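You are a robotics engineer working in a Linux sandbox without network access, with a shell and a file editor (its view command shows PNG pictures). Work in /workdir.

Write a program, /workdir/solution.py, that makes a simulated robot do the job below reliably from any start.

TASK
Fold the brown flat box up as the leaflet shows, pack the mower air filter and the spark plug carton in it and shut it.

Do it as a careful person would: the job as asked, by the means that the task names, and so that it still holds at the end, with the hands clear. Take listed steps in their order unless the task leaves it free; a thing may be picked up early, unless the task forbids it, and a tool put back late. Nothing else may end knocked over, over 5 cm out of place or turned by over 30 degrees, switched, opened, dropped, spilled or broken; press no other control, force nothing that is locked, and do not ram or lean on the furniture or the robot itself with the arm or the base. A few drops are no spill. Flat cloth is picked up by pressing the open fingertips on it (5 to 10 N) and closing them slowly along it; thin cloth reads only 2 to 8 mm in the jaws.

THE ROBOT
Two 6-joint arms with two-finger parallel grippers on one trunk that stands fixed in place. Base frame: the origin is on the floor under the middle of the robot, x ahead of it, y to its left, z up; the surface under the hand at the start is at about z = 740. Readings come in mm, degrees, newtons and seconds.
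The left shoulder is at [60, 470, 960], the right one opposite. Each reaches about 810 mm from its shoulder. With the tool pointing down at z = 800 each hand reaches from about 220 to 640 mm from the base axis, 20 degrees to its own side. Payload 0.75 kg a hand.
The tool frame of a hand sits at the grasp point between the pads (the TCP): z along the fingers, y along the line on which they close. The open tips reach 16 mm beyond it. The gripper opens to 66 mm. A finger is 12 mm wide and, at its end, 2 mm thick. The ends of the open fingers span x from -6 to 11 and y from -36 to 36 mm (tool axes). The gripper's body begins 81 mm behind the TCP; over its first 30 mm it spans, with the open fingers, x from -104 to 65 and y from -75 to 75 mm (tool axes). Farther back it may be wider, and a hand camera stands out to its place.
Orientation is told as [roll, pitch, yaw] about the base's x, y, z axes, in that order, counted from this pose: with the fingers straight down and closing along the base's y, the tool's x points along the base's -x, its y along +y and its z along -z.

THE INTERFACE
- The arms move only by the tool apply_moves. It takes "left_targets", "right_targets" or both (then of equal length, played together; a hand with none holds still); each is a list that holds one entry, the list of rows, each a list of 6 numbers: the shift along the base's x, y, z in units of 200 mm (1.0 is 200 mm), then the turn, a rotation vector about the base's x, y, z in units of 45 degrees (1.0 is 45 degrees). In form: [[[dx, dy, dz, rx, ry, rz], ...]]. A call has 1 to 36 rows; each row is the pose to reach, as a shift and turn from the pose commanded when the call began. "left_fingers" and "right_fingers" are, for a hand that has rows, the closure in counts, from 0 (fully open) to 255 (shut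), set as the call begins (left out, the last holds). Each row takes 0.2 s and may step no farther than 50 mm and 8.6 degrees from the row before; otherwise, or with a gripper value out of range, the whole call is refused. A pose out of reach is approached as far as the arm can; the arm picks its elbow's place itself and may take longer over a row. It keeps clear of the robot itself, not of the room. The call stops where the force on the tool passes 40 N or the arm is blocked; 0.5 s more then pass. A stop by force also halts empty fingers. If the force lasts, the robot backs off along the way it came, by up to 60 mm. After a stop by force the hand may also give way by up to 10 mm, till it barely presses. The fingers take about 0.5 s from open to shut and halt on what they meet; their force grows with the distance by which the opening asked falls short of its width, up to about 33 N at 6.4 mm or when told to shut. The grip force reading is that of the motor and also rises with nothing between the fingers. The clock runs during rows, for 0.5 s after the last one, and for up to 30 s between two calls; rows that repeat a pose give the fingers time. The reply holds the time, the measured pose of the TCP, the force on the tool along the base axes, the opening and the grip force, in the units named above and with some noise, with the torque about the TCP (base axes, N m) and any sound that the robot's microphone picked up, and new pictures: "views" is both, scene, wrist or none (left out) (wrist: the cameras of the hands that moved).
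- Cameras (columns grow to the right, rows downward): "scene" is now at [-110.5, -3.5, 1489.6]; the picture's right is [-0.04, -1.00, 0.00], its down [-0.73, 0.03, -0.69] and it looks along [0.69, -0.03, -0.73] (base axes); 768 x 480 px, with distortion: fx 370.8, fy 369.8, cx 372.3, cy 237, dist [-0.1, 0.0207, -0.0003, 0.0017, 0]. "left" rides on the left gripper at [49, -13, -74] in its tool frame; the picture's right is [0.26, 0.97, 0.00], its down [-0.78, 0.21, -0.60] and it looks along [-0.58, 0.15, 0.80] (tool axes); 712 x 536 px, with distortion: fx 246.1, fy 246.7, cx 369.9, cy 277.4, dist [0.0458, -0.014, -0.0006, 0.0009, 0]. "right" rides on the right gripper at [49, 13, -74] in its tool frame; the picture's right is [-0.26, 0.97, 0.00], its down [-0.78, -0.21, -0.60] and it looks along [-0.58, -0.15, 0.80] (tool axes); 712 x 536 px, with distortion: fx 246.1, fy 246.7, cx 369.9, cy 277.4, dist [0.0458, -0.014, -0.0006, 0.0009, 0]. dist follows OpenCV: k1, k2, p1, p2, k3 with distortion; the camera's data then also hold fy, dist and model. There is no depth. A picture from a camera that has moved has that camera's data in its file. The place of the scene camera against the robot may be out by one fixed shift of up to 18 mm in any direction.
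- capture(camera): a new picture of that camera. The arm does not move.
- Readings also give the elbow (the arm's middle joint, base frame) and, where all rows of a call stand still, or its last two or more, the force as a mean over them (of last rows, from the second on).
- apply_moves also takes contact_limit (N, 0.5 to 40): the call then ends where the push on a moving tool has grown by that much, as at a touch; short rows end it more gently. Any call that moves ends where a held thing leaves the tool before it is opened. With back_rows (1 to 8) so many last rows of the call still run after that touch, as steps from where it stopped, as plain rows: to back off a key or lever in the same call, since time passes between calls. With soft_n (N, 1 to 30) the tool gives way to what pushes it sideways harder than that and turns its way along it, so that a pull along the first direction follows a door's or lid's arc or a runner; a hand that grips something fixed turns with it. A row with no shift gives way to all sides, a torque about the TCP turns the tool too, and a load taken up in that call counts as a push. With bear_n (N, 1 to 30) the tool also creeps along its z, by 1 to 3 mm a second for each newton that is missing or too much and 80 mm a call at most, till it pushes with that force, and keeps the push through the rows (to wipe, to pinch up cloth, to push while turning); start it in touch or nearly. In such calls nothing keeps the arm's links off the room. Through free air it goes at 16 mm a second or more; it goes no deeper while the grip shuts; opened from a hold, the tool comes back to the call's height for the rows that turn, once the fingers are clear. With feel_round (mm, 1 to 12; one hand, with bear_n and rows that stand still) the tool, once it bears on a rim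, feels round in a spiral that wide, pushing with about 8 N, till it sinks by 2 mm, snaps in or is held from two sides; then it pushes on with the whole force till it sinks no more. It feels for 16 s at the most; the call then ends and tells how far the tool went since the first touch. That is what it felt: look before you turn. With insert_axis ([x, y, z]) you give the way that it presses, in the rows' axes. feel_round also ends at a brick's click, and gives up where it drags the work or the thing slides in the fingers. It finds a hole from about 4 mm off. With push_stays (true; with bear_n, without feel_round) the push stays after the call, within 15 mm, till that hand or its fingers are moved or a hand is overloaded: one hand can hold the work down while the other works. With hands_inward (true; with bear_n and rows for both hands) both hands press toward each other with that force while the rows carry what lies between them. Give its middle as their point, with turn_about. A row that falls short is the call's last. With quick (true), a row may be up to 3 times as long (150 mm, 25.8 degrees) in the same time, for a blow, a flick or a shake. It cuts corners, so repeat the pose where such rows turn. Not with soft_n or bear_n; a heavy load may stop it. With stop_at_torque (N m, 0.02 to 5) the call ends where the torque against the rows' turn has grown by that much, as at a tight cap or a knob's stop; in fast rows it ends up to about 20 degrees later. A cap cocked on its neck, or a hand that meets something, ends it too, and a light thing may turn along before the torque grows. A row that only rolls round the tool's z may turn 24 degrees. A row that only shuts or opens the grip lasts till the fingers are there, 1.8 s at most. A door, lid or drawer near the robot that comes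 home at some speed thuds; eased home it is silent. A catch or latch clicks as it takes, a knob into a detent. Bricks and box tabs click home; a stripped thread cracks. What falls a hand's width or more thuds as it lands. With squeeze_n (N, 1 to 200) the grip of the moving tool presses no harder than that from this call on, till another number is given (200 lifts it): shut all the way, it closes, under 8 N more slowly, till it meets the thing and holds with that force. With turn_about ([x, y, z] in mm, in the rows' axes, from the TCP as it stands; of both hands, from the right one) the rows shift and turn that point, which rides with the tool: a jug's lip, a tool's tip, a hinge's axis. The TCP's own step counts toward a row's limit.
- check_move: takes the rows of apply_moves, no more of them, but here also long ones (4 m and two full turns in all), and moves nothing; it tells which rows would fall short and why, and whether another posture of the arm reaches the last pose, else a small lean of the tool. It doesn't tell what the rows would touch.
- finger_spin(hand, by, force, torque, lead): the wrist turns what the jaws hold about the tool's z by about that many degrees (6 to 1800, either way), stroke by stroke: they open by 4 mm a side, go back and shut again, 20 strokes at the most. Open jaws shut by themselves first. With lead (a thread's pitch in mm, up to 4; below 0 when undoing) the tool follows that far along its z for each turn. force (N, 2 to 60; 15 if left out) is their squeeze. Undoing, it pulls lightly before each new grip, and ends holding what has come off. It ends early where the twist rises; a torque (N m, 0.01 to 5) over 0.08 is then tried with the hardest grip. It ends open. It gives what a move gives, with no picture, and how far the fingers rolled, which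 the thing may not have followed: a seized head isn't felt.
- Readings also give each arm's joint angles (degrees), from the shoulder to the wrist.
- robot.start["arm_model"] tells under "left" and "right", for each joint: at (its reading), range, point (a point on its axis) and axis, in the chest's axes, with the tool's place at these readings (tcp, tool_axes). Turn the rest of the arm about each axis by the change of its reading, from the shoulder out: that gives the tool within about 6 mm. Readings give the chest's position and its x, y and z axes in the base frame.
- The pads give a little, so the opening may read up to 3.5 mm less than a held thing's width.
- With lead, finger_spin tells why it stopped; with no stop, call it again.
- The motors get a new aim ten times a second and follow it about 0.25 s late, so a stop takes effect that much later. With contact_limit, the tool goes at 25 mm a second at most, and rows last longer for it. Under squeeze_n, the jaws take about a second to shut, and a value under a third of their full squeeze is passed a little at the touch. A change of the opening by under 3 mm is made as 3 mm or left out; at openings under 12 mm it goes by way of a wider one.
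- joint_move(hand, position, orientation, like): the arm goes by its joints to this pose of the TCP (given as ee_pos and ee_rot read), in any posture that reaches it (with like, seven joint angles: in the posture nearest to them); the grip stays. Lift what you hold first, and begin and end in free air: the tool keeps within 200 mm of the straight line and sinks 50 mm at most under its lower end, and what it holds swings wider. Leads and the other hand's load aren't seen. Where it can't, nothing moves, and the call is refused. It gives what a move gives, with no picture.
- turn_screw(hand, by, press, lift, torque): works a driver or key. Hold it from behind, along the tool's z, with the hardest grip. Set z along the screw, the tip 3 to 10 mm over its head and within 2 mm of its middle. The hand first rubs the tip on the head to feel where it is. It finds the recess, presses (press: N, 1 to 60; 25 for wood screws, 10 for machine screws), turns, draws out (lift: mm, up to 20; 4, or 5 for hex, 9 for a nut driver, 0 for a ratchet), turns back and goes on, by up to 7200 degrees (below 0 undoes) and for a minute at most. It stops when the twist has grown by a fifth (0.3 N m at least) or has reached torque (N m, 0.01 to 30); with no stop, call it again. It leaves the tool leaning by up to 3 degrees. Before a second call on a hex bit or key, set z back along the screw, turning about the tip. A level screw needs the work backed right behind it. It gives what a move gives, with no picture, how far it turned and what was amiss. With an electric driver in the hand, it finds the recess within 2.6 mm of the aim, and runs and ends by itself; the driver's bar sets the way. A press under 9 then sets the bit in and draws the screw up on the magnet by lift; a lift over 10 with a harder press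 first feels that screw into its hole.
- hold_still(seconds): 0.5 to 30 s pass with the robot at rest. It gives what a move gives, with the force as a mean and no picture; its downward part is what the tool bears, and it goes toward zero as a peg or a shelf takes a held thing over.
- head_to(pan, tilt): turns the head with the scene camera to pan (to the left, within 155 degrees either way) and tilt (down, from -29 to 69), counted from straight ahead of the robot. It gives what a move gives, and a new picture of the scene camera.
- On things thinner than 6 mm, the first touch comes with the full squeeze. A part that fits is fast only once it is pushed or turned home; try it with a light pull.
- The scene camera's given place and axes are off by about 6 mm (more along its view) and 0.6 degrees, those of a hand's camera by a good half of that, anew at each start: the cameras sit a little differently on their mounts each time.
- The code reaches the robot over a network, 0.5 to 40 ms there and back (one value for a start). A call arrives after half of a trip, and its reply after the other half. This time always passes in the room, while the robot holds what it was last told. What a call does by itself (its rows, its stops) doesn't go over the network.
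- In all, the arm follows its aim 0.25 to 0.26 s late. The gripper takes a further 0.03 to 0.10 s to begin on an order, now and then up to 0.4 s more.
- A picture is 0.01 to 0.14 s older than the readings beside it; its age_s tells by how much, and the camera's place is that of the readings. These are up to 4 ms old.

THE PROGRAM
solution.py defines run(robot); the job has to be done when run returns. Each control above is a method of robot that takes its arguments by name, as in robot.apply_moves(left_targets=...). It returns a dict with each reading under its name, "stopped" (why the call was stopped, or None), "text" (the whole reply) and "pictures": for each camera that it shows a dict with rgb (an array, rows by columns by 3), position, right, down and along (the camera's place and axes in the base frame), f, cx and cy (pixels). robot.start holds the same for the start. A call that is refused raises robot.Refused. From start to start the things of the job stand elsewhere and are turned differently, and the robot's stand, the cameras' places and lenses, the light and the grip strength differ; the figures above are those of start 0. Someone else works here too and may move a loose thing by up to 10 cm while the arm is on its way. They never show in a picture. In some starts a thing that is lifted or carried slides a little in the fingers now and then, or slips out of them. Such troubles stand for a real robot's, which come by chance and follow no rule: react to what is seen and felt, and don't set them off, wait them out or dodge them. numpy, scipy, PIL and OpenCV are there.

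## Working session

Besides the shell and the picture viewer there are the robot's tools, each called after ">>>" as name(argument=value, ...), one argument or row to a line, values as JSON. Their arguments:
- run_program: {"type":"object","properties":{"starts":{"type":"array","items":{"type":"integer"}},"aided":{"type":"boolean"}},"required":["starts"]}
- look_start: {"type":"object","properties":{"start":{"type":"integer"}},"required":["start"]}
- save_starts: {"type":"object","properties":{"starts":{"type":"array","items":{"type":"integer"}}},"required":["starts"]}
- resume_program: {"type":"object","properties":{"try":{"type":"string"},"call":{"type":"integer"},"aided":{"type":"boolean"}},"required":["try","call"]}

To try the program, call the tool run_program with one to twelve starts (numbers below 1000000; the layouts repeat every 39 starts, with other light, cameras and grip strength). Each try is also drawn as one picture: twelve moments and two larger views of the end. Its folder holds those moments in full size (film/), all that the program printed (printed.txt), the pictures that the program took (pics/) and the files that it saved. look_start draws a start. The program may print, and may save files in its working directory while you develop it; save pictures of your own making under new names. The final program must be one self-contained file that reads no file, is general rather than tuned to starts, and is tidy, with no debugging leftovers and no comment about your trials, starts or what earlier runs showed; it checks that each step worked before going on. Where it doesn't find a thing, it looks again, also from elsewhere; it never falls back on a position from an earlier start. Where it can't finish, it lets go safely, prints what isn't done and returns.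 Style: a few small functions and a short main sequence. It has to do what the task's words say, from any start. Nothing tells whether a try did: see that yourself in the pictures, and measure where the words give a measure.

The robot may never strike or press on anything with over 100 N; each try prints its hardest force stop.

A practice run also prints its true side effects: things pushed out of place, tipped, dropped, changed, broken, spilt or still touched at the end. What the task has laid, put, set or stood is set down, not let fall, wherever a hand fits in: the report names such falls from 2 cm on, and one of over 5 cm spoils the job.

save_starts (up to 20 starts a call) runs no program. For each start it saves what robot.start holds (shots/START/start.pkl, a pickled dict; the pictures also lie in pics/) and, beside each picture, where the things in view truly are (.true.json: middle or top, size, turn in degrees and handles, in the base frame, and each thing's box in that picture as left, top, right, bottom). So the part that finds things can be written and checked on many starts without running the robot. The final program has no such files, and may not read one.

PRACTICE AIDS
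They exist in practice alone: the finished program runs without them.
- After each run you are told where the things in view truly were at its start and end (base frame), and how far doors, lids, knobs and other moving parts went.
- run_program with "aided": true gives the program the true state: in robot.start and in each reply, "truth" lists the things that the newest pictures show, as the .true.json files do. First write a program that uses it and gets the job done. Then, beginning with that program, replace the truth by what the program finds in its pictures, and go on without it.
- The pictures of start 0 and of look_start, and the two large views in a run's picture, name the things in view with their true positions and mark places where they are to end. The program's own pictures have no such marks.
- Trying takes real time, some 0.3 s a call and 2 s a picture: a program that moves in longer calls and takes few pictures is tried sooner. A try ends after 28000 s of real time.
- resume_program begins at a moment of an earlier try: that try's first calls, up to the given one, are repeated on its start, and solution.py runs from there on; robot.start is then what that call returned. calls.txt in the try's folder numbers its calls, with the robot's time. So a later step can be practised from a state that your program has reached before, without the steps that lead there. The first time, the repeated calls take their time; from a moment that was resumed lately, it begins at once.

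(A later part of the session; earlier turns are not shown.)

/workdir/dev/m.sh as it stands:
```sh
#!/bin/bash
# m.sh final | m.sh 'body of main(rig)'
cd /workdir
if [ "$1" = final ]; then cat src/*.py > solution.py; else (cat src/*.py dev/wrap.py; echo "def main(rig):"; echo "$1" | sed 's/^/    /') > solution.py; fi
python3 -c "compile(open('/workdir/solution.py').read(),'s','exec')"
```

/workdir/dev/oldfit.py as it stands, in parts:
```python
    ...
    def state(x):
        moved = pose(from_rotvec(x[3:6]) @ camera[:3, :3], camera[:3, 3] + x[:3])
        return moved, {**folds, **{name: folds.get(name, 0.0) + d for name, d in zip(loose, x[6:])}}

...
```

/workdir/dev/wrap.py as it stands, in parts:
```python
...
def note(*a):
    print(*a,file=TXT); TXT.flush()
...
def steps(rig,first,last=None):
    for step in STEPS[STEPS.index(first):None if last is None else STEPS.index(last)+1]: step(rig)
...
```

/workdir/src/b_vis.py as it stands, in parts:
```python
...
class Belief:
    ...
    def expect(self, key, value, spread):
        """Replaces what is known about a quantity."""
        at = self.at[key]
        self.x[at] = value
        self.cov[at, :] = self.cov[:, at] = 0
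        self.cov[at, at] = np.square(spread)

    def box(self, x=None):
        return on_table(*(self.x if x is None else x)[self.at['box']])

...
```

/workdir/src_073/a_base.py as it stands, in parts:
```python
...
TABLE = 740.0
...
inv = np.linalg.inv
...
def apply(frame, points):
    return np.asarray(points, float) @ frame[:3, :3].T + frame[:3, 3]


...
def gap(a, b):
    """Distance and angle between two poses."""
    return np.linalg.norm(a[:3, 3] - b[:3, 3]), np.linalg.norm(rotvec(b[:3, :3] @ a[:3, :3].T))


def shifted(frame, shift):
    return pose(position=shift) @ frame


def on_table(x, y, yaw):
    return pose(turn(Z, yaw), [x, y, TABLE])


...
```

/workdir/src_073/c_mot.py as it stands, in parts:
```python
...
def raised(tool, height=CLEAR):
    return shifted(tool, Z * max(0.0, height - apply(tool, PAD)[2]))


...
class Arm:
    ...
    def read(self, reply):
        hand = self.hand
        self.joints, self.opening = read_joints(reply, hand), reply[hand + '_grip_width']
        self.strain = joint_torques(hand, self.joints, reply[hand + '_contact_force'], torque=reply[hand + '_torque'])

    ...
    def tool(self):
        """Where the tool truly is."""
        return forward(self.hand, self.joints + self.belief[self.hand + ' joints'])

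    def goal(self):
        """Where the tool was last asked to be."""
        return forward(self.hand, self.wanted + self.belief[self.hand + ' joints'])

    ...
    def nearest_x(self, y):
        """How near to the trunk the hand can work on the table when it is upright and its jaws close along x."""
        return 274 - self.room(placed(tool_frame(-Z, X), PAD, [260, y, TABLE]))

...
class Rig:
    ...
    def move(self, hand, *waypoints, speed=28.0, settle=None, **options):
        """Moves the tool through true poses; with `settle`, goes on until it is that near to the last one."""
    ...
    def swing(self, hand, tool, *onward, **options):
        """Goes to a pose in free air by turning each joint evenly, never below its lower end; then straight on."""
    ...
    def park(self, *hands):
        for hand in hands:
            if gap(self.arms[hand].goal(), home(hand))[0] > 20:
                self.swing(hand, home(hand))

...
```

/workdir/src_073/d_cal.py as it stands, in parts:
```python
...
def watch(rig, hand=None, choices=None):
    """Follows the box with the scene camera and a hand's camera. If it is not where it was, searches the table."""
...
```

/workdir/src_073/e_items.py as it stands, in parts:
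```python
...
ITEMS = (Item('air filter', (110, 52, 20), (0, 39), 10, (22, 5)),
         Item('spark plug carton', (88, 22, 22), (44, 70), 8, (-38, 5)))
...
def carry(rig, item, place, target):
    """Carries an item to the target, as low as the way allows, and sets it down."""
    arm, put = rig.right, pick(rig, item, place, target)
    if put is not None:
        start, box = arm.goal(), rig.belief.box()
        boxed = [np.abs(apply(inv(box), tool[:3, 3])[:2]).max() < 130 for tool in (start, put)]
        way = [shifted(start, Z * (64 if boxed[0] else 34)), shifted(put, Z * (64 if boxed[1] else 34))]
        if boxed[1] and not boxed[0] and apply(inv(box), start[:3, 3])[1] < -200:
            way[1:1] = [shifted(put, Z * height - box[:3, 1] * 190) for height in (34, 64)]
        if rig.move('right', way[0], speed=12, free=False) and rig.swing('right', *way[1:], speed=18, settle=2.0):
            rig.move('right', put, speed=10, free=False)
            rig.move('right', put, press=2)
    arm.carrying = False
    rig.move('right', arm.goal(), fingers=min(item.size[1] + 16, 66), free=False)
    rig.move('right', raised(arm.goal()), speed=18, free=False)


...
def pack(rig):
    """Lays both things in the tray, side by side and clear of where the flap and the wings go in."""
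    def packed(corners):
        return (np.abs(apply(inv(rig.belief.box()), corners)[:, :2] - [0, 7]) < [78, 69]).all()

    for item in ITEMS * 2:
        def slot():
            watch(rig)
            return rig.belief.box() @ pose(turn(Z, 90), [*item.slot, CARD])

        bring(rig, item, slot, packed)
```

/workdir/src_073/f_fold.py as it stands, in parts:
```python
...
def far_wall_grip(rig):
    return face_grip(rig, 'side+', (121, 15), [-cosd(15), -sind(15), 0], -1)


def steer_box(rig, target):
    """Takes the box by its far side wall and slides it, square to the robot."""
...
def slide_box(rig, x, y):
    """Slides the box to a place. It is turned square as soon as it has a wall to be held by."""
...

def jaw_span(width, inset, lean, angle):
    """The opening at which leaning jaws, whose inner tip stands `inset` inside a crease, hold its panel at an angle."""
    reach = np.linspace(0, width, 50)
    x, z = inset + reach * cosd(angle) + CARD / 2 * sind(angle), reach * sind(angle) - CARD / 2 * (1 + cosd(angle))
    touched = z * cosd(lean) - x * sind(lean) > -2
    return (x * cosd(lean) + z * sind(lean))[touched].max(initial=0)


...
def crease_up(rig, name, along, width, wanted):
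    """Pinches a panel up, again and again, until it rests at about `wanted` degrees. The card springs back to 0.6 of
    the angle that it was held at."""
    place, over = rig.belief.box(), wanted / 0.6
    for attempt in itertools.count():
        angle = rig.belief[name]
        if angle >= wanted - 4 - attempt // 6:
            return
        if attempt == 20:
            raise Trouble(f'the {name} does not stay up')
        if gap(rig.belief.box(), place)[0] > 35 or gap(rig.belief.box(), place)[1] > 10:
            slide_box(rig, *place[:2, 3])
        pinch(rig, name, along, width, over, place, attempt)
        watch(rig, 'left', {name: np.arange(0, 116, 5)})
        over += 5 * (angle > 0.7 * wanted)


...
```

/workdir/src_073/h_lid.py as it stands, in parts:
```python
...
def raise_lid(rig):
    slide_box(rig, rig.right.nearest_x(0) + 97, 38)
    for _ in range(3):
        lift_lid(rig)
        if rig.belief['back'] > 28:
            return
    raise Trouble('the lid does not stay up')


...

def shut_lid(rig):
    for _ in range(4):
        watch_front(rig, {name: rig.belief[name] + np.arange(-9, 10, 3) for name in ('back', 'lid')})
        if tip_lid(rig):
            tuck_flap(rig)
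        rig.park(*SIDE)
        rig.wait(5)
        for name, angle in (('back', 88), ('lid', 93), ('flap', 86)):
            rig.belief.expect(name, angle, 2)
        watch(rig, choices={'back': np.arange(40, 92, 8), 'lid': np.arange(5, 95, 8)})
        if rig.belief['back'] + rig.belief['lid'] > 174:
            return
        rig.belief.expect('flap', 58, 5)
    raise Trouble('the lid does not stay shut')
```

View /workdir/tmp/v.png

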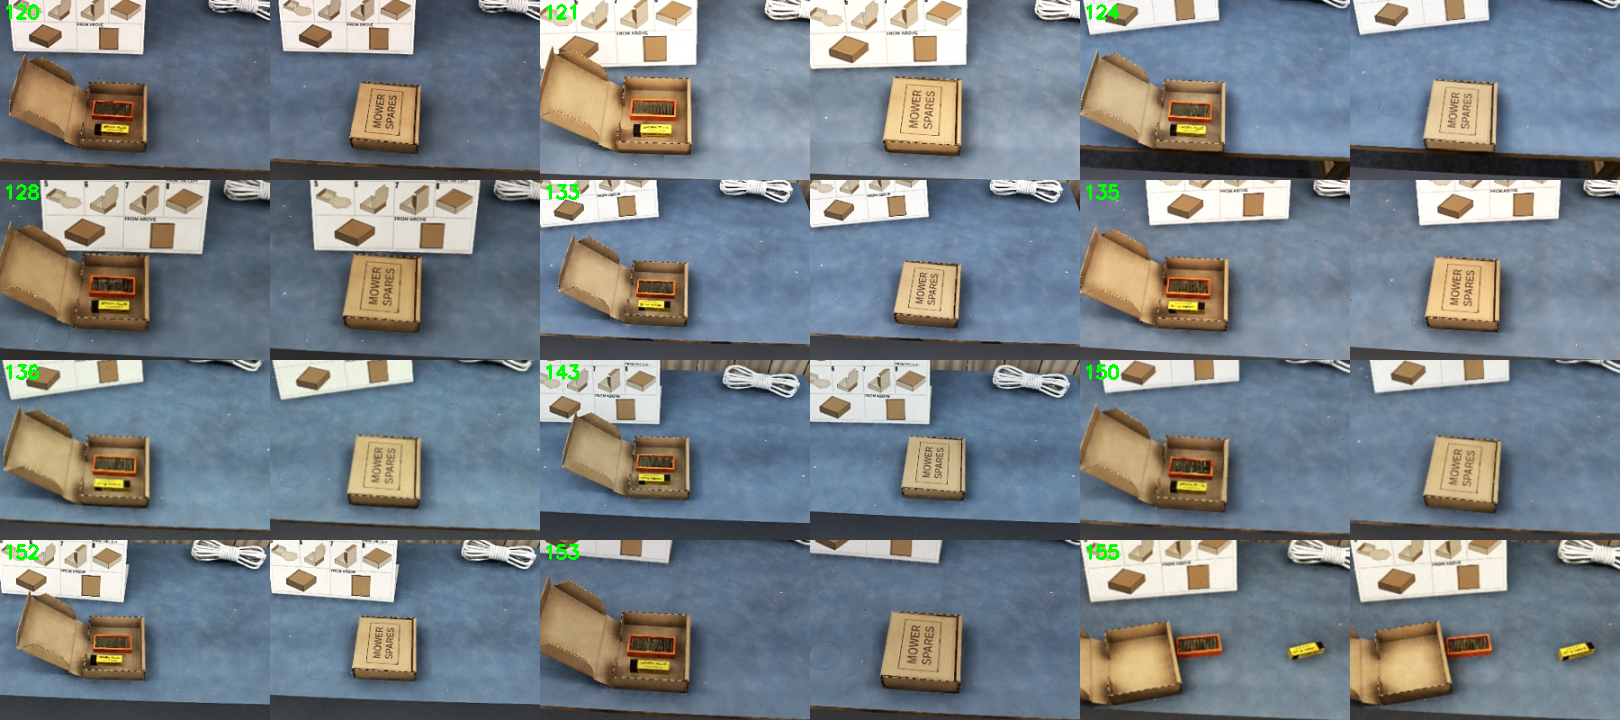

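```bash
cd /workdir && python3 - <<'E'
import glob,re,numpy as np
for f in sorted(glob.glob('runs/0[5-7]*/log.txt')):
    last={};state=''
    for l in open(f):
        if l.startswith('STATE'): state=' '.join(l.split()[2:5])
        for k,a,b in re.findall(r'\b([BFC])\[(-?\d+), (-?\d+), \d+\]',l):
            p=np.array([int(a),int(b)])
            if k in last and np.linalg.norm(p-last[k])>30:
                own=(k=='B' and state.split()[0] in('slide_box','turn_box')) or (k=='F' and state.startswith('carry air') and ' g ' in l) or (k=='C' and state.startswith('carry spark') and ' g ' in l)
                if not own: print(f.split('/')[1],k,last[k],p,state,'|',l.strip()[:70])
            last[k]=p
E
```

```text
055_start19 F [493 -66] [442 -67] carry air filter | r [ -21. -277.   50.] e [ 0.  2. -0.] P 0 F [3. 1. 3.] w 0.0 t 69 F[44
055_start19 F [443 -66] [ 395 -181] carry air filter | r [ -93. -385.   21.] e [0. 2. 1.] P 7 F [7. 5. 4.] w 0.0 t 76 F[395, 
055_start19 F [ 395 -181] [ 490 -283] carry air filter | r [ -91. -485.   41.] [ -41. -496.   41.] e [1. 1. 1.] P 0 F [ 7.  0. 
055_start19 C [347 -91] [ 309 -285] carry spark plug | r [-254. -452.   40.] [-233. -457.   40.] e [-0.  0.  1.] P 0 F [ 6.  
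055_start6 F [543 -97] [ 457 -194] carry air filter | r [ -89. -331.   23.] e [3. 2. 3.] P 7 F [8. 1. 2.] w 0.0 t 81 F[457, 
055_start6 F [ 455 -197] [ 486 -286] carry air filter | r [-134. -409.   41.] [ -92. -438.   40.] e [-0.  0.  1.] P 0 F [ 6. -
057_start19 F [495 -64] [ 446 -185] carry air filter | r [ -93. -385.   21.] e [-0.  2.  1.] P 7 F [7. 5. 5.] w 0.0 t 75 F[44
057_start19 F [ 444 -187] [ 490 -285] carry air filter | r [ -91. -486.   40.] [ -40. -496.   40.] e [2. 1. 0.] P 0 F [ 7.  0. 
057_start19 C [347 -93] [ 311 -284] carry spark plug | r [-252. -453.   41.] [-231. -457.   41.] e [ 1. -1.  1.] P 0 F [ 7.  
057_start19 B [314  97] [314 131] push_over call 427 | l [ 2. 34. 45.] e [ 1. -1. -3.] P 0 F [ 3. -3. -6.] w 0.0 t 874 B[314,
057_start6 F [542 -98] [ 562 -171] carry air filter | r [  33. -302.   48.] e [-1. -0. -2.] P 0 F [0. 0. 2.] w 0.0 t 70 F[56
057_start6 B [314  90] [312 120] push_over call 369 | l [-5. 37. 44.] e [-1. -0. -4.] P 0 F [ 3. -2. -5.] w 0.0 t 784 B[312,
058_start19 B [318 114] [319 160] seat_inner_wall call 469 | r [ 10. -90.  54.] [ 10. -41.  57.] e [2. 2. 3.] P 0 F [-3. -7. -2.] w
058_start19 B [316 119] [317 165] seat_inner_wall call 591 | r [  5. -96.  51.] [  5. -46.  53.] e [ 0. -1.  0.] P 0 F [-0. -3. -0.
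061_start19 F [ 485 -287] [ 454 -331] carry air filter | r [ 153. -322.   35.] [  88. -324.   35.] e [1. 0. 1.] P 0 F [1. 2. 4.
062_start29 B [403 200] [439 205] pinch side- 0 | l [-77.  -1.  17.] [-58.  -0.   4.] e [-1. -0. -0.] P 7 F [-7.  5.  7.
062_start29 B [310  95] [312 145] push_over call 434 | r [  3. -96.  21.] [  3. -65.  58.] e [  3.  -9. -14.] P 6 F [-3. -4. 
062_start29 B [310  96] [311 146] push_over call 509 | r [  6. -95.  23.] [  6. -64.  60.] e [  6.  -8. -12.] P 6 F [-4. -6. 
062_start29 B [310  93] [310 140] push_over call 584 | r [  4. -88.  31.] [  4. -66.  75.] e [ 4.  0. -5.] P 0 F [-3. -5.  2.
062_start29 B [309  94] [312 146] push_over call 666 | r [  3. -90.  26.] [  3. -68.  69.] e [  3.  -2. -10.] P 0 F [-3. -4. 
062_start29 C [ 334 -115] [337   2] push_over call 666 | r [  3. -90.  26.] [  3. -68.  69.] e [  3.  -2. -10.] P 0 F [-3. -4. 
062_start29 C [341  -7] [336 -50] slide_box 310 95 | l [ 86. -60.  31.] [ 88. -60.  30.] e [-1.  1. -0.] P 0 F [-5.  6.  0.
062_start29 B [311 100] [276 159] seat_inner_wall call 755 | r [  1. -79.  80.] e [ 1. -1. -3.] P 0 F [2. 0. 2.] w 0.0 t 1585 B[276
062_start3 F [ 643 -135] [ 528 -184] carry air filter | r [ 172. -226.   21.] e [ 4. -1.  1.] P 7 F [9. 4. 2.] w 0.0 t 1480 F[
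062_start3 B [378  23] [362 -85] tip_lid call 830 | r [   0. -166.  136.] e [ 0. -1. -4.] P 0 F [-1.  1. -6.] w 0.0 t 1670
062_start3 F [398  32] [380 -58] tip_lid call 830 | r [   0. -166.  136.] e [ 0. -1. -4.] P 0 F [-1.  1. -6.] w 0.0 t 1670
062_start3 C [338  36] [323 -50] tip_lid call 830 | r [   0. -166.  136.] e [ 0. -1. -4.] P 0 F [-1.  1. -6.] w 0.0 t 1670
062_start3 B [362 -85] [ 348 -229] tip_lid call 830 | r [ -12. -267.  176.] e [-1. -4. -4.] P 0 F [ 4.  2. -4.] w 0.0 t 1680
062_start3 F [380 -58] [ 367 -204] tip_lid call 830 | r [ -12. -267.  176.] e [-1. -4. -4.] P 0 F [ 4.  2. -4.] w 0.0 t 1680
062_start3 C [323 -48] [ 309 -195] tip_lid call 830 | r [ -12. -267.  176.] e [-1. -4. -4.] P 0 F [ 4.  2. -4.] w 0.0 t 1680
062_start3 B [ 348 -229] [ 328 -431] tip_lid call 830 | r [ -31. -430.  243.] e [-3. -2. -1.] P 0 F [-0.  0. -5.] w 0.0 t 1691
062_start3 F [ 367 -204] [ 347 -414] tip_lid call 830 | r [ -31. -430.  243.] e [-3. -2. -1.] P 0 F [-0.  0. -5.] w 0.0 t 1691
062_start3 C [ 309 -195] [ 293 -409] tip_lid call 830 | r [ -31. -430.  243.] e [-3. -2. -1.] P 0 F [-0.  0. -5.] w 0.0 t 1691
064_start75 F [ 304 -338] [ 304 -413] carry air filter | r [ -27. -378.   34.] [ -93. -379.   34.] e [ 0.  1. -0.] P 0 F [ 1. -
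065_start44 B [300  98] [268 111] seat_inner_wall call 439 | r [ -0. -77.  82.] e [-0.  1. -1.] P 0 F [0. 1. 2.] w 0.0 t 914 B[268,
065_start45 F [543 -96] [ 458 -192] carry air filter | r [ -88. -330.   23.] e [4. 2. 3.] P 7 F [9. 1. 4.] w 0.0 t 77 F[458, 
065_start45 B [421  35] [420   5] pinch flap 0 | l [ -2. 253.   1.] [ -1. 280.  21.] e [-2.  4. -3.] P 7 F [-5.  3.  2.
065_start45 F [ 486 -333] [ 393 -306] carry air filter | r [ 158. -368.   34.] [  92. -369.   34.] e [1. 0. 0.] P 0 F [-6. -1. 
065_start70 B [374  43] [370 -81] tip_lid call 724 | r [  -1. -166.  136.] e [-1. -1. -4.] P 0 F [ 1.  0. -7.] w 0.2 t 1475
065_start70 F [395  48] [392 -56] tip_lid call 724 | r [  -1. -166.  136.] e [-1. -1. -4.] P 0 F [ 1.  0. -7.] w 0.2 t 1475
065_start70 C [336  48] [333 -54] tip_lid call 724 | r [  -1. -166.  136.] e [-1. -1. -4.] P 0 F [ 1.  0. -7.] w 0.2 t 1475
065_start70 B [370 -81] [ 358 -221] tip_lid call 724 | r [ -12. -271.  178.] e [-1. -1. -3.] P 0 F [ 4.  4. -4.] w 0.0 t 1483
065_start70 F [392 -56] [ 378 -196] tip_lid call 724 | r [ -12. -271.  178.] e [-1. -1. -3.] P 0 F [ 4.  4. -4.] w 0.0 t 1483
065_start70 C [333 -53] [ 322 -187] tip_lid call 724 | r [ -12. -271.  178.] e [-1. -1. -3.] P 0 F [ 4.  4. -4.] w 0.0 t 1483
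065_start70 B [ 358 -221] [ 345 -431] tip_lid call 724 | r [ -25. -438.  245.] e [ 0. -1.  1.] P 0 F [ 1.  0. -5.] w 0.0 t 1491
065_start70 F [ 378 -196] [ 364 -413] tip_lid call 724 | r [ -25. -438.  245.] e [ 0. -1.  1.] P 0 F [ 1.  0. -5.] w 0.0 t 1491
065_start70 C [ 322 -187] [ 309 -409] tip_lid call 724 | r [ -25. -438.  245.] e [ 0. -1.  1.] P 0 F [ 1.  0. -5.] w 0.0 t 1491
066_start69 C [ 299 -341] [ 232 -306] carry spark plug | r [ -44. -374.   34.] [ -88. -373.   33.] e [ 0.  1. -0.] P 0 F [1. 0.
067_start80 F [ 446 -226] [ 396 -282] carry air filter | r [ -43. -322.   33.] [ -96. -283.   33.] e [-1.  0. -1.] P 0 F [-5. -
067_start86 F [ 492 -190] [ 444 -117] carry air filter | r [ 160. -324.   35.] [ 132. -264.   35.] e [-0.  0.  1.] P 0 F [0. 0.
067_start90 F [ 580 -130] [ 468 -192] carry air filter | r [ 105. -231.   21.] e [ 2. -0.  1.] P 7 F [7. 4. 4.] w 0.0 t 1496 F[
067_start91 C [ 311 -158] [ 379 -118] carry spark plug | r [-152. -357.   34.] [-167. -314.   34.] e [ 1. -0. -0.] P 0 F [-3. -
068_start92 F [ 466 -150] [ 391 -194] carry air filter | r [ 211. -232.   34.] [ 147. -213.   34.] e [ 1. -1. -0.] P 0 F [-1. -
068_start94 B [450 197] [452 164] carry spark plug | r [-122. -113.    5.] e [ -5.  -6. -17.] P 7 F [ 6.  8. -4.] w 0.0 t 7
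072_start113 C [ 398 -240] [ 344 -207] carry spark plug | r [  65. -373.   34.] [  52. -332.   34.] e [-0.  1. -0.] P 0 F [-1. -
```

```bash
cd /workdir && python3 - <<'E'
def edit(p,*pairs):
    s=open(p).read()
    for a,b in pairs:
        assert s.count(a)==1,a
        s=s.replace(a,b)
    open(p,'w').write(s)
edit('src/e_items.py',
('''        boxed = [np.abs(apply(inv(box), tool[:3, 3])[:2]).max() < 130 for tool in (start, put)]
        way = [shifted(start, Z * (64 if boxed[0] else 34)), shifted(put, Z * (64 if boxed[1] else 34))]
        if boxed[1] and not boxed[0] and apply(inv(box), start[:3, 3])[1] < -200:
            way[1:1] = [shifted(put, Z * height - box[:3, 1] * 190) for height in (34, 64)]
''','''        into_box = gap(box, target)[0] < 90
        way = [shifted(tool, Z * (64 if into_box else 34)) for tool in (start, put)]
        if into_box and apply(inv(box), start[:3, 3])[1] < -175:
            way[:1] = [shifted(start, Z * 34), *(shifted(put, Z * height - box[:3, 1] * 190) for height in (34, 64))]
'''),
('''    def packed(corners):
        return (np.abs(apply(inv(rig.belief.box()), corners)[:, :2] - [0, 7]) < [78, 69]).all()

    for item in ITEMS * 2:
        def slot():
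            watch(rig)
''','''    def packed(corners):
        watch(rig)
        return (np.abs(apply(inv(rig.belief.box()), corners)[:, :2] - [0, 7]) < [78, 69]).all()

    for item in ITEMS * 2:
        def slot():
            fetch_box(rig)
'''))
edit('src/f_fold.py',
('''def jaw_span(''','''def strayed(rig, place):
    return np.greater(gap(rig.belief.box(), place), (35, 10)).any()


def packing_place(rig):
    return on_table(rig.right.nearest_x(0) + 97, 38, 0)


def fetch_box(rig):
    """Reaches over the raised lid and slides the box back, if it has strayed from where it is packed and shut."""
    if strayed(rig, packing_place(rig)):
        rig.swing('left', raised(far_wall_grip(rig), TABLE + 240))
        slide_box(rig, *packing_place(rig)[:2, 3])
        rig.move('left', raised(rig.left.goal(), TABLE + 240))
        rig.park('left')


def jaw_span('''),
('''        if gap(rig.belief.box(), place)[0] > 35 or gap(rig.belief.box(), place)[1] > 10:
''','''        if strayed(rig, place):
'''))
edit('src/h_lid.py',
('''    slide_box(rig, rig.right.nearest_x(0) + 97, 38)
''','''    slide_box(rig, *packing_place(rig)[:2, 3])
'''),
('''def shut_lid(rig):
    for _ in range(4):
''','''def shut_lid(rig):
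    fetch_box(rig)
    for _ in range(4):
'''))
E
grep -n "def carry" -A 16 src/e_items.py; grep -h "STATE before \(pack\|raise_lid\)" runs/072_start1{05,06,15}/log.txt; grep -h -B3 "STATE before pack" runs/06[78]*/log.txt runs/072*/log.txt | grep LOOK | cut -c1-120
```

```text
136:def carry(rig, item, place, target):
137-    """Carries an item to the target, as low as the way allows, and sets it down."""
138-    arm, put = rig.right, pick(rig, item, place, target)
139-    if put is not None:
140-        start, box = arm.goal(), rig.belief.box()
141-        into_box = gap(box, target)[0] < 90
142-        way = [shifted(tool, Z * (64 if into_box else 34)) for tool in (start, put)]
143-        if into_box and apply(inv(box), start[:3, 3])[1] < -175:
144-            way[:1] = [shifted(start, Z * 34), *(shifted(put, Z * height - box[:3, 1] * 190) for height in (34, 64))]
145-        if rig.move('right', way[0], speed=12, free=False) and rig.swing('right', *way[1:], speed=18, settle=2.0):
146-            rig.move('right', put, speed=10, free=False)
147-            rig.move('right', put, press=2)
148-    arm.carrying = False
149-    rig.move('right', arm.goal(), fingers=min(item.size[1] + 16, 66), free=False)
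150-    rig.move('right', raised(arm.goal()), speed=18, free=False)
151-
152-
STATE before raise_lid  call 612 clock 1243.7 real 1709
STATE before pack  call 649 clock 1329.2 real 1842
STATE before raise_lid  call 679 clock 1351.0 real 1946
STATE before pack  call 711 clock 1432.3 real 2071
STATE before raise_lid  call 629 clock 1263.8 real 1752
STATE before pack  call 665 clock 1348.6 real 1886
LOOK [94, 95] ok 326/12 269/14 [372.2  38.    0.1] back=41 | TRUE B[370, 36, 741]0  !!wing-=93 cpu 1.6
LOOK [104, 105] ok 358/7 282/18 [368.3  40.3  -0.2] back=40 | TRUE B[366, 42, 741]0  cpu 1.6
LOOK [92, 93] ok 364/1 295/7 [372.8  40.4  -0.7] back=40 | TRUE B[371, 40, 741]0  cpu 1.5
LOOK [90, 91] ok 335/1 256/27 [371.8  39.4  -1.4] back=40 | TRUE B[368, 41, 741]-1  cpu 1.5
LOOK [96, 97] ok 348/3 255/25 [369.3  41.2  -0.1] back=41 | TRUE B[369, 41, 741]0  cpu 1.6
LOOK [94, 95] ok 327/5 248/16 [359.5  38.1  -0.3] back=41 | TRUE B[359, 35, 741]-1  !!wing-=92 cpu 1.7
LOOK [92, 93] ok 355/4 279/13 [363.9  37.   -0.3] back=40 | TRUE B[363, 38, 741]0  cpu 1.5
LOOK [96, 97] ok 327/21 242/11 [371.1  38.3   0.1] back=41 | TRUE B[372, 41, 741]1  cpu 1.5
LOOK [92, 93] ok 340/0 257/12 [378.4  42.5  -0.4] back=41 | TRUE B[374, 46, 741]0  cpu 1.6
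LOOK [122, 123] ok 319/2 232/15 [369.5  41.7  -0.8] back=41 | TRUE B[371, 45, 741]-1  cpu 1.5
LOOK [98, 99] ok 346/9 319/8 [367.9  39.9  -0.7] back=40 | TRUE B[366, 37, 741]-1  cpu 1.5
LOOK [84, 85] ok 331/9 247/13 [376.2  40.7  -0.3] back=39 | TRUE B[375, 44, 741]1  !!wing-=95 cpu 1.5
LOOK [110, 111] ok 353/0 303/14 [366.3  40.7   0.2] back=40 | TRUE B[364, 38, 741]0  cpu 1.6
LOOK [88, 89] ok 343/1 267/6 [364.8  39.4   0. ] back=40 | TRUE B[367, 37, 741]-1  cpu 1.6
LOOK [84, 85] ok 366/1 296/9 [366.6  40.4  -0.8] back=40 | TRUE B[364, 41, 741]-1  cpu 1.5
LOOK [80, 81] ok 334/2 267/20 [367.3  38.1  -1.2] back=39 | TRUE B[371, 38, 741]-1  cpu 1.7
LOOK [88, 89] ok 338/18 270/10 [368.   39.5  -0.3] back=40 | TRUE B[370, 35, 741]-1  cpu 1.9
LOOK [82, 83] ok 333/2 288/20 [365.6  40.5  -0.5] back=40 | TRUE B[372, 39, 741]-1  cpu 1.7
```

```bash
cd /workdir && cat > tmp/e3.txt <<'E'
c=[round(v) for t in rig.reply['truth'] if t['name']=='brown flat box' for v in t['centre'][:2]]
steps(rig,survey,raise_lid)
k=2 if min(np.abs(np.array([(349,74),(455,212),(327,145)])-c).sum(1))<4 else sum(c)%3
note('SHOVE',k)
if k<2:
    old=rig.belief['box'].copy()
    rig.swing('left',raised(far_wall_grip(rig),TABLE+240));steer_box(rig,[on_table(345,150,12),on_table(385,-15,-8)][k])
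    rig.move('left',raised(rig.left.goal(),TABLE+240));rig.park('left');rig.belief.expect('box',old,[1,1,.4])
steps(rig,pack)
E
dev/m.sh "$(cat tmp/e3.txt)"; python3 - <<'E'
import json
for s in (157,158,161,162,171,177,185,186,187,188,190):
    T=json.load(open(f'/workdir/shots/{s%39}/pics/000_scene.true.json'))
    T=T if isinstance(T,list) else [v for v in T.values() if isinstance(v,list)][0]
    c=[round(v) for t in T if t['name']=='brown flat box' for v in t['centre'][:2]];print(s,c,sum(c)%3)
E
```

```text
157 [383, 195] 2
158 [392, 81] 2
161 [342, 196] 1
162 [339, 129] 0
171 [408, 246] 0
177 [462, 165] 0
185 [385, 104] 0
186 [331, 191] 0
187 [261, 80] 2
188 [351, -9] 0
190 [285, 38] 2
```

>>> run_program(
  starts=[155,136,143,157,158,161,162,171,177,187,188,190],
  aided=true,
)

```text
start 155: the program ran to its end; ended at 1503 s after 754 calls; force stops 0; side effects: none; picture: runs/074_start155/film.png
truly, at the start (base frame, mm): brown flat box middle [349.0, 74.0, 741.0], turned 15.0 degrees; mower air filter middle [522.0, -163.0, 750.0], turned -54.0 degrees; brown flat box inside top [348.0, 76.0, 743.0], turned 15.0 degrees; spark plug carton middle [376.0, -250.0, 751.0], turned 92.0 degrees; brown flat box inner wall middle [390.0, -82.0, 741.0], turned to 0.0 degrees (shut 90.0, open 0.0); brown flat box back wall middle [321.0, 177.0, 741.0], turned to -0.0 degrees (shut 90.0, open 0.0); brown flat box left front ear middle [264.0, -60.0, 741.0], turned to -0.0 degrees (shut 90.0, open 0.0); brown flat box wall top middle [383.0, -56.0, 741.0], turned to -0.0 degrees (shut 90.0, open 0.0); brown flat box front wall middle [376.0, -29.0, 741.0], turned to -0.0 degrees (shut 90.0, open 0.0); brown flat box left back ear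 middle [209.0, 146.0, 741.0], turned to 0.0 degrees (shut 90.0, open 0.0); brown flat box right back ear middle [433.0, 206.0, 741.0], turned to 0.0 degrees (shut 90.0, open 0.0); brown flat box left side middle [236.0, 44.0, 741.0], turned to 0.0 degrees (shut 90.0, open 0.0); brown flat box lid middle [295.0, 274.0, 741.0], turned to 0.0 degrees (shut 90.0, open 0.0); brown flat box right side middle [461.0, 104.0, 741.0], turned to 0.0 degrees (shut 90.0, open 0.0); brown flat box left lid wing middle [192.0, 250.0, 741.0], turned to 0.0 degrees (shut 90.0, open 0.0); brown flat box right lid wing middle [397.0, 304.0, 741.0], turned to 0.0 degrees (shut 90.0, open 0.0)
truly, at the end (base frame, mm): brown flat box middle [376.0, 33.0, 741.0], turned 0.0 degrees; mower air filter middle [398.0, 39.0, 753.0], turned -91.0 degrees; brown flat box inside top [376.0, 35.0, 743.0], turned 0.0 degrees; spark plug carton middle [336.0, 38.0, 754.0], turned 90.0 degrees; brown flat box back wall middle [377.0, 116.0, 766.0], turned to 87.6 degrees (shut 90.0, open 0.0); brown flat box right back ear middle [440.0, 111.0, 766.0], turned to 89.5 degrees (shut 90.0, open 0.0); brown flat box wall top middle [375.0, -46.0, 791.0], turned to 90.0 degrees (shut 90.0, open 0.0); brown flat box lid middle [376.0, 40.0, 787.0], turned to 94.8 degrees (shut 90.0, open 0.0); brown flat box front wall middle [375.0, -49.0, 766.0], turned to 89.4 degrees (shut 90.0, open 0.0); brown flat box inner wall middle [375.0, -42.0, 766.0], turned to 89.2 degrees (shut 90.0, open 0.0); brown flat box left lid wing middle [289.0, 38.0, 768.0], turned to 91.9 degrees (shut 90.0, open 0.0); brown flat box right front ear middle [437.0, -46.0, 766.0], turned to 89.6 degrees (shut 90.0, open 0.0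); brown flat box left side middle [284.0, 34.0, 766.0], turned to 89.6 degrees (shut 90.0, open 0.0); leaflet middle [676.0, 163.0, 873.0], turned -81.0 degrees
truly, parts that move: brown flat box inner wall turns from 90 (shut) to 0 (open) degrees: 0 at the start, 0 to 107.8 on the way, 89.2 at the end; brown flat box back wall turns from 90 (shut) to 0 (open) degrees: -0 at the start, -1.2 to 90.5 on the way, 87.6 at the end; brown flat box left front ear turns from 90 (shut) to 0 (open) degrees: -0 at the start, -17.4 to 146.4 on the way, 89.6 at the end; brown flat box wall top turns from 90 (shut) to 0 (open) degrees: -0 at the start, -0.1 to 98.6 on the way, 90 at the end; brown flat box front wall turns from 90 (shut) to 0 (open) degrees: -0 at the start, -1.3 to 92 on the way, 89.4 at the end; brown flat box left back ear turns from 90 (shut) to 0 (open) degrees: 0 at the start, -17.4 to 153.6 on the way, 90.1 at the end; brown flat box right back ear turns from 90 (shut) to 0 (open) degrees: 0 at the start, -20.6 to 149.9 on the way, 89.5 at the end; brown flat box left side turns from 90 (shut) to 0 (open) degrees: 0 at the start, 0 to 142.5 on the way, 89.6 at the end
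done

start 136: the program ran to its end; ended at 1853 s after 934 calls; force stops 7, the hardest at 51 N; side effects: none; picture: runs/074_start136/film.png
truly, at the start (base frame, mm): brown flat box middle [455.0, 212.0, 741.0], turned 11.0 degrees; mower air filter middle [493.0, -66.0, 750.0], turned 143.0 degrees; brown flat box inside top [455.0, 214.0, 743.0], turned 11.0 degrees; spark plug carton middle [347.0, -91.0, 751.0], turned -104.0 degrees; brown flat box back wall middle [434.0, 317.0, 741.0], turned to -0.0 degrees (shut 90.0, open 0.0); brown flat box left back ear middle [321.0, 293.0, 741.0], turned to 0.0 degrees (shut 90.0, open 0.0); brown flat box lid middle [414.0, 416.0, 741.0], turned to 0.0 degrees (shut 90.0, open 0.0); brown flat box left lid wing middle [310.0, 398.0, 741.0], turned to 0.0 degrees (shut 90.0, open 0.0); brown flat box left side middle [341.0, 189.0, 741.0], turned to 0.0 degrees (shut 90.0, open 0.0); brown flat box right back ear middle [548.0, 339.0, 741.0], turned to 0.0 degrees (shut 90.0, open 0.0); brown flat box left front ear middle [363.0, 84.0, 741.0], turned to -0.0 degrees (shut 90.0, open 0.0); brown flat box right lid wing middle [517.0, 440.0, 741.0], turned to 0.0 degrees (shut 90.0, open 0.0); brown flat box right side middle [569.0, 236.0, 741.0], turned to 0.0 degrees (shut 90.0, open 0.0); brown flat box lid flap middle [395.0, 510.0, 741.0], turned to 0.0 degrees (shut 90.0, open 0.0); brown flat box inner wall middle [488.0, 54.0, 741.0], turned to 0.0 degrees (shut 90.0, open 0.0); brown flat box front wall middle [476.0, 108.0, 741.0], turned to -0.0 degrees (shut 90.0, open 0.0)
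truly, at the end (base frame, mm): brown flat box middle [370.0, 38.0, 741.0], turned -2.0 degrees; mower air filter middle [389.0, 44.0, 753.0], turned 88.0 degrees; brown flat box inside top [370.0, 40.0, 743.0], turned -2.0 degrees; brown flat box back wall middle [373.0, 121.0, 766.0], turned to 87.5 degrees (shut 90.0, open 0.0); brown flat box right back ear middle [436.0, 114.0, 766.0], turned to 89.5 degrees (shut 90.0, open 0.0); brown flat box lid middle [370.0, 45.0, 788.0], turned to 94.1 degrees (shut 90.0, open 0.0); brown flat box wall top middle [368.0, -40.0, 791.0], turned to 89.0 degrees (shut 90.0, open 0.0); brown flat box front wall middle [367.0, -44.0, 766.0], turned to 89.4 degrees (shut 90.0, open 0.0); brown flat box left lid wing middle [283.0, 45.0, 769.0], turned to 90.2 degrees (shut 90.0, open 0.0); brown flat box inner wall middle [368.0, -37.0, 767.0], turned to 90.2 degrees (shut 90.0, open 0.0); brown flat box left side middle [279.0, 41.0, 766.0], turned to 89.6 degrees (shut 90.0, open 0.0); brown flat box right front ear middle [429.0, -42.0, 766.0], turned to 89.6 degrees (shut 90.0, open 0.0); brown flat box lid flap middle [368.0, -32.0, 766.0], turned to 85.6 degrees (shut 90.0, open 0.0)
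truly, parts that move: brown flat box back wall turns from 90 (shut) to 0 (open) degrees: -0 at the start, -1.2 to 90.5 on the way, 87.5 at the end; brown flat box left back ear turns from 90 (shut) to 0 (open) degrees: 0 at the start, -16.7 to 154 on the way, 90 at the end; brown flat box lid turns from 90 (shut) to 0 (open) degrees: 0 at the start, -0.3 to 94.1 on the way, 94.1 at the end; brown flat box left lid wing turns from 90 (shut) to 0 (open) degrees: 0 at the start, 0 to 152.9 on the way, 90.2 at the end; brown flat box left side turns from 90 (shut) to 0 (open) degrees: 0 at the start, 0 to 142.2 on the way, 89.6 at the end; brown flat box right back ear turns from 90 (shut) to 0 (open) degrees: 0 at the start, -2.5 to 149.7 on the way, 89.5 at the end; brown flat box left front ear turns from 90 (shut) to 0 (open) degrees: -0 at the start, -16.8 to 145.8 on the way, 89.6 at the end; brown flat box right lid wing turns from 90 (shut) to 0 (open) degrees: 0 at the start, 0 to 162.2 on the way, 97.1 at the end
done

start 143: the program ran to its end; ended at 1765 s after 934 calls; force stops 0; side effects: none; picture: runs/074_start143/film.png
truly, at the start (base frame, mm): brown flat box middle [327.0, 145.0, 741.0], turned 28.0 degrees; mower air filter middle [495.0, -190.0, 750.0], turned -6.0 degrees; brown flat box inside top [327.0, 147.0, 743.0], turned 28.0 degrees; spark plug carton middle [366.0, -116.0, 751.0], turned 158.0 degrees; brown flat box back wall middle [278.0, 239.0, 741.0], turned to -0.0 degrees (shut 90.0, open 0.0); brown flat box front wall middle [377.0, 51.0, 741.0], turned to -0.0 degrees (shut 90.0, open 0.0); brown flat box left side middle [225.0, 91.0, 741.0], turned to 0.0 degrees (shut 90.0, open 0.0);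 brown flat box right side middle [430.0, 200.0, 741.0], turned to 0.0 degrees (shut 90.0, open 0.0); brown flat box wall top middle [390.0, 27.0, 741.0], turned to -0.0 degrees (shut 90.0, open 0.0); brown flat box left back ear middle [176.0, 185.0, 741.0], turned to 0.0 degrees (shut 90.0, open 0.0); brown flat box right back ear middle [381.0, 293.0, 741.0], turned to 0.0 degrees (shut 90.0, open 0.0); brown flat box left front ear middle [275.0, -4.0, 741.0], turned to -0.0 degrees (shut 90.0, open 0.0); brown flat box right front ear middle [480.0, 104.0, 741.0], turned to -0.0 degrees (shut 90.0, open 0.0); brown flat box inner wall middle [403.0, 2.0, 741.0], turned to -0.0 degrees (shut 90.0, open 0.0); brown flat box lid middle [231.0, 329.0, 741.0], turned to -0.0 degrees (shut 90.0, open 0.0); brown flat box left lid wing middle [136.0, 282.0, 741.0], turned to 0.0 degrees (shut 90.0, open 0.0)
truly, at the end (base frame, mm): brown flat box middle [368.0, 18.0, 741.0], turned -1.0 degrees; mower air filter middle [391.0, 31.0, 753.0], turned -90.0 degrees; brown flat box inside top [368.0, 19.0, 743.0], turned -1.0 degrees; leaflet middle [651.0, 261.0, 873.0], turned -90.0 degrees; brown flat box back wall middle [369.0, 100.0, 766.0], turned to 87.4 degrees (shut 90.0, open 0.0); brown flat box right back ear middle [433.0, 95.0, 765.0], turned to 90.0 degrees (shut 90.0, open 0.0); brown flat box wall top middle [367.0, -61.0, 791.0], turned to 85.7 degrees (shut 90.0, open 0.0); brown flat box front wall middle [367.0, -64.0, 766.0], turned to 89.4 degrees (shut 90.0, open 0.0); brown flat box inner wall middle [368.0, -57.0, 767.0], turned to 93.4 degrees (shut 90.0, open 0.0); brown flat box lid flap middle [368.0, -53.0, 771.0], turned to 87.3 degrees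 (shut 90.0, open 0.0); brown flat box right front ear middle [429.0, -61.0, 765.0], turned to 89.6 degrees (shut 90.0, open 0.0); brown flat box lid middle [368.0, 25.0, 791.0], turned to 92.3 degrees (shut 90.0, open 0.0); brown flat box left lid wing middle [282.0, 23.0, 772.0], turned to 93.0 degrees (shut 90.0, open 0.0); brown flat box left side middle [277.0, 19.0, 766.0], turned to 89.5 degrees (shut 90.0, open 0.0)
truly, parts that move: brown flat box back wall turns from 90 (shut) to 0 (open) degrees: -0 at the start, -1.3 to 90.5 on the way, 87.4 at the end; brown flat box front wall turns from 90 (shut) to 0 (open) degrees: -0 at the start, -2 to 92.4 on the way, 89.4 at the end; brown flat box left side turns from 90 (shut) to 0 (open) degrees: 0 at the start, 0 to 143.7 on the way, 89.5 at the end; brown flat box right side turns from 90 (shut) to 0 (open) degrees: 0 at the start, 0 to 139 on the way, 91.5 at the end; brown flat box wall top turns from 90 (shut) to 0 (open) degrees: -0 at the start, -0.1 to 89.6 on the way, 85.7 at the end; brown flat box left back ear turns from 90 (shut) to 0 (open) degrees: 0 at the start, -20.8 to 154.9 on the way, 90.1 at the end; brown flat box right back ear turns from 90 (shut) to 0 (open) degrees: 0 at the start, -9.3 to 152.6 on the way, 90 at the end; brown flat box left front ear turns from 90 (shut) to 0 (open) degrees: -0 at the start, -20.8 to 147.5 on the way, 89.9 at the end
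done

start 157: the program ran to its end; ended at 1632 s after 811 calls; force stops 0; side effects: none; picture: runs/074_start157/film.png
truly, at the start (base frame, mm): brown flat box middle [383.0, 195.0, 741.0], turned 2.0 degrees; mower air filter middle [464.0, -156.0, 750.0], turned 149.0 degrees; brown flat box inside top [383.0, 197.0, 743.0], turned 2.0 degrees; spark plug carton middle [269.0, -52.0, 751.0], turned 90.0 degrees; brown flat box back wall middle [379.0, 302.0, 741.0], turned to -0.0 degrees (shut 90.0, open 0.0); brown flat box left back ear middle [263.0, 297.0, 741.0], turned to 0.0 degrees (shut 90.0, open 0.0); brown flat box lid middle [376.0, 403.0, 741.0], turned to 0.0 degrees (shut 90.0, open 0.0); brown flat box left side middle [267.0, 191.0, 741.0], turned to 0.0 degrees (shut 90.0, open 0.0); brown flat box left lid wing middle [270.0, 402.0, 741.0], turned to 0.0 degrees (shut 90.0, open 0.0); brown flat box right back ear middle [495.0, 305.0, 741.0], turned to 0.0 degrees (shut 90.0, open 0.0); brown flat box right side middle [499.0, 200.0, 741.0], turned to 0.0 degrees (shut 90.0, open 0.0); brown flat box right lid wing middle [481.0, 410.0, 741.0], turned to 0.0 degrees (shut 90.0, open 0.0); brown flat box front wall middle [387.0, 89.0, 741.0], turned to -0.0 degrees (shut 90.0, open 0.0); brown flat box lid flap middle [372.0, 499.0, 741.0], turned to 0.0 degrees (shut 90.0, open 0.0); brown flat box left front ear middle [271.0, 84.0, 741.0], turned to -0.0 degrees (shut 90.0, open 0.0); brown flat box wall top middle [388.0, 61.0, 741.0], turned to -0.0 degrees (shut 90.0, open 0.0)
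truly, at the end (base frame, mm): brown flat box middle [364.0, 35.0, 741.0], turned -1.0 degrees; mower air filter middle [385.0, 39.0, 753.0], turned 89.0 degrees; brown flat box inside top [364.0, 37.0, 743.0], turned -1.0 degrees; brown flat box back wall middle [365.0, 118.0, 766.0], turned to 87.6 degrees (shut 90.0, open 0.0); brown flat box right back ear middle [429.0, 113.0, 766.0], turned to 89.5 degrees (shut 90.0, open 0.0); brown flat box wall top middle [363.0, -43.0, 790.0], turned to 93.0 degrees (shut 90.0, open 0.0); brown flat box lid middle [364.0, 42.0, 787.0], turned to 94.8 degrees (shut 90.0, open 0.0); brown flat box front wall middle [363.0, -46.0, 766.0], turned to 89.4 degrees (shut 90.0, open 0.0); brown flat box inner wall middle [363.0, -39.0, 766.0], turned to 86.2 degrees (shut 90.0, open 0.0); brown flat box right front ear middle [425.0, -44.0, 766.0], turned to 89.6 degrees (shut 90.0, open 0.0); brown flat box left lid wing middle [280.0, 41.0, 768.0], turned to 97.8 degrees (shut 90.0, open 0.0); brown flat box left side middle [273.0, 37.0, 766.0], turned to 89.7 degrees (shut 90.0, open 0.0)
truly, parts that move: brown flat box back wall turns from 90 (shut) to 0 (open) degrees: -0 at the start, -1.3 to 90.5 on the way, 87.6 at the end; brown flat box left back ear turns from 90 (shut) to 0 (open) degrees: 0 at the start, -9.1 to 154.8 on the way, 89.5 at the end; brown flat box lid turns from 90 (shut) to 0 (open) degrees: 0 at the start, -0.3 to 94.8 on the way, 94.8 at the end; brown flat box left side turns from 90 (shut) to 0 (open) degrees: 0 at the start, 0 to 138.9 on the way, 89.7 at the end; brown flat box left lid wing turns from 90 (shut) to 0 (open) degrees: 0 at the start, 0 to 164.6 on the way, 97.8 at the end;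 brown flat box right back ear turns from 90 (shut) to 0 (open) degrees: 0 at the start, -4.7 to 151.7 on the way, 89.5 at the end; brown flat box right side turns from 90 (shut) to 0 (open) degrees: 0 at the start, 0 to 136.8 on the way, 89.7 at the end; brown flat box right lid wing turns from 90 (shut) to 0 (open) degrees: 0 at the start, 0 to 152.8 on the way, 90.5 at the end
done

start 158: the program ran to its end; ended at 1616 s after 806 calls; force stops 0; side effects: none; picture: runs/074_start158/film.png
truly, at the start (base frame, mm): brown flat box middle [392.0, 81.0, 741.0], turned 23.0 degrees; mower air filter middle [446.0, -226.0, 750.0], turned 77.0 degrees; brown flat box inside top [392.0, 83.0, 743.0], turned 23.0 degrees; spark plug carton middle [325.0, -197.0, 751.0], turned -41.0 degrees; brown flat box left side middle [285.0, 35.0, 741.0], turned to 0.0 degrees (shut 90.0, open 0.0); brown flat box left back ear middle [244.0, 133.0, 741.0], turned to 0.0 degrees (shut 90.0, open 0.0); brown flat box back wall middle [350.0, 179.0, 741.0], turned to -0.0 degrees (shut 90.0, open 0.0); brown flat box left front ear middle [328.0, -63.0, 741.0], turned to -0.0 degrees (shut 90.0, open 0.0); brown flat box front wall middle [434.0, -17.0, 741.0], turned to -0.0 degrees (shut 90.0, open 0.0); brown flat box left lid wing middle [212.0, 233.0, 741.0], turned to 0.0 degrees (shut 90.0, open 0.0); brown flat box wall top middle [445.0, -42.0, 741.0], turned to -0.0 degrees (shut 90.0, open 0.0); brown flat box inner wall middle [456.0, -68.0, 741.0], turned to -0.0 degrees (shut 90.0, open 0.0); brown flat box lid middle [311.0, 272.0, 741.0], turned to -0.0 degrees (shut 90.0, open 0.0); brown flat box right side middle [499.0, 127.0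, 741.0], turned to 0.0 degrees (shut 90.0, open 0.0); brown flat box right back ear middle [457.0, 224.0, 741.0], turned to 0.0 degrees (shut 90.0, open 0.0); brown flat box right front ear middle [541.0, 28.0, 741.0], turned to -0.0 degrees (shut 90.0, open 0.0)
truly, at the end (base frame, mm): brown flat box middle [370.0, 36.0, 741.0], turned -2.0 degrees; mower air filter middle [392.0, 42.0, 753.0], turned 88.0 degrees; brown flat box inside top [370.0, 38.0, 743.0], turned -2.0 degrees; spark plug carton middle [330.0, 42.0, 754.0], turned -92.0 degrees; brown flat box back wall middle [373.0, 118.0, 766.0], turned to 87.6 degrees (shut 90.0, open 0.0); brown flat box right back ear middle [436.0, 112.0, 766.0], turned to 89.5 degrees (shut 90.0, open 0.0); brown flat box wall top middle [367.0, -43.0, 791.0], turned to 89.7 degrees (shut 90.0, open 0.0); brown flat box lid middle [370.0, 43.0, 787.0], turned to 94.8 degrees (shut 90.0, open 0.0); brown flat box front wall middle [367.0, -46.0, 766.0], turned to 89.4 degrees (shut 90.0, open 0.0); brown flat box left lid wing middle [284.0, 43.0, 768.0], turned to 92.2 degrees (shut 90.0, open 0.0); brown flat box inner wall middle [367.0, -39.0, 766.0], turned to 89.5 degrees (shut 90.0, open 0.0); brown flat box left side middle [278.0, 39.0, 766.0], turned to 89.6 degrees (shut 90.0, open 0.0); brown flat box right front ear middle [429.0, -45.0, 766.0], turned to 89.6 degrees (shut 90.0, open 0.0); brown flat box lid flap middle [367.0, -34.0, 764.0], turned to 84.9 degrees (shut 90.0, open 0.0)
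truly, parts that move: brown flat box left side turns from 90 (shut) to 0 (open) degrees: 0 at the start, 0 to 140.9 on the way, 89.6 at the end; brown flat box left back ear turns from 90 (shut) to 0 (open) degrees: 0 at the start, -13.3 to 153.9 on the way, 90.1 at the end; brown flat box back wall turns from 90 (shut) to 0 (open) degrees: -0 at the start, -1.2 to 90.5 on the way, 87.6 at the end; brown flat box left front ear turns from 90 (shut) to 0 (open) degrees: -0 at the start, -13.3 to 146.4 on the way, 89.6 at the end; brown flat box front wall turns from 90 (shut) to 0 (open) degrees: -0 at the start, -1.9 to 92.5 on the way, 89.4 at the end; brown flat box left lid wing turns from 90 (shut) to 0 (open) degrees: 0 at the start, 0 to 156.4 on the way, 92.2 at the end; brown flat box wall top turns from 90 (shut) to 0 (open) degrees: -0 at the start, -0.1 to 98 on the way, 89.7 at the end; brown flat box inner wall turns from 90 (shut) to 0 (open) degrees: -0 at the start, -0 to 108 on the way, 89.5 at the end
done

start 161: the program ran to its end; ended at 1533 s after 774 calls; force stops 1, the hardest at 40 N; side effects: spares box right side is still touched; picture: runs/074_start161/film.png
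truly, at the start (base frame, mm): brown flat box middle [342.0, 196.0, 741.0], turned 29.0 degrees; mower air filter middle [410.0, -107.0, 750.0], turned -73.0 degrees; brown flat box inside top [342.0, 197.0, 743.0], turned 29.0 degrees; spark plug carton middle [297.0, -127.0, 751.0], turned -179.0 degrees; brown flat box right side middle [444.0, 252.0, 741.0], turned to 0.0 degrees (shut 90.0, open 0.0); brown flat box right back ear middle [393.0, 344.0, 741.0], turned to 0.0 degrees (shut 90.0, open 0.0); brown flat box back wall middle [291.0, 289.0, 741.0], turned to -0.0 degrees (shut 90.0, open 0.0); brown flat box right front ear middle [496.0, 158.0, 741.0], turned to -0.0 degrees (shut 90.0, open 0.0); brown flat box left front ear middle [293.0, 45.0, 741.0], turned to -0.0 degrees (shut 90.0, open 0.0); brown flat box right lid wing middle [333.0, 431.0, 741.0], turned to 0.0 degrees (shut 90.0, open 0.0); leaflet middle [640.0, 102.0, 873.0], turned -94.0 degrees; brown flat box front wall middle [394.0, 103.0, 741.0], turned to -0.0 degrees (shut 90.0, open 0.0); brown flat box lid middle [242.0, 377.0, 741.0], turned to 0.0 degrees (shut 90.0, open 0.0); brown flat box wall top middle [407.0, 78.0, 741.0], turned to -0.0 degrees (shut 90.0, open 0.0); brown flat box inner wall middle [421.0, 54.0, 741.0], turned to 0.0 degrees (shut 90.0, open 0.0); brown flat box left side middle [241.0, 139.0, 741.0], turned to 0.0 degrees (shut 90.0, open 0.0)
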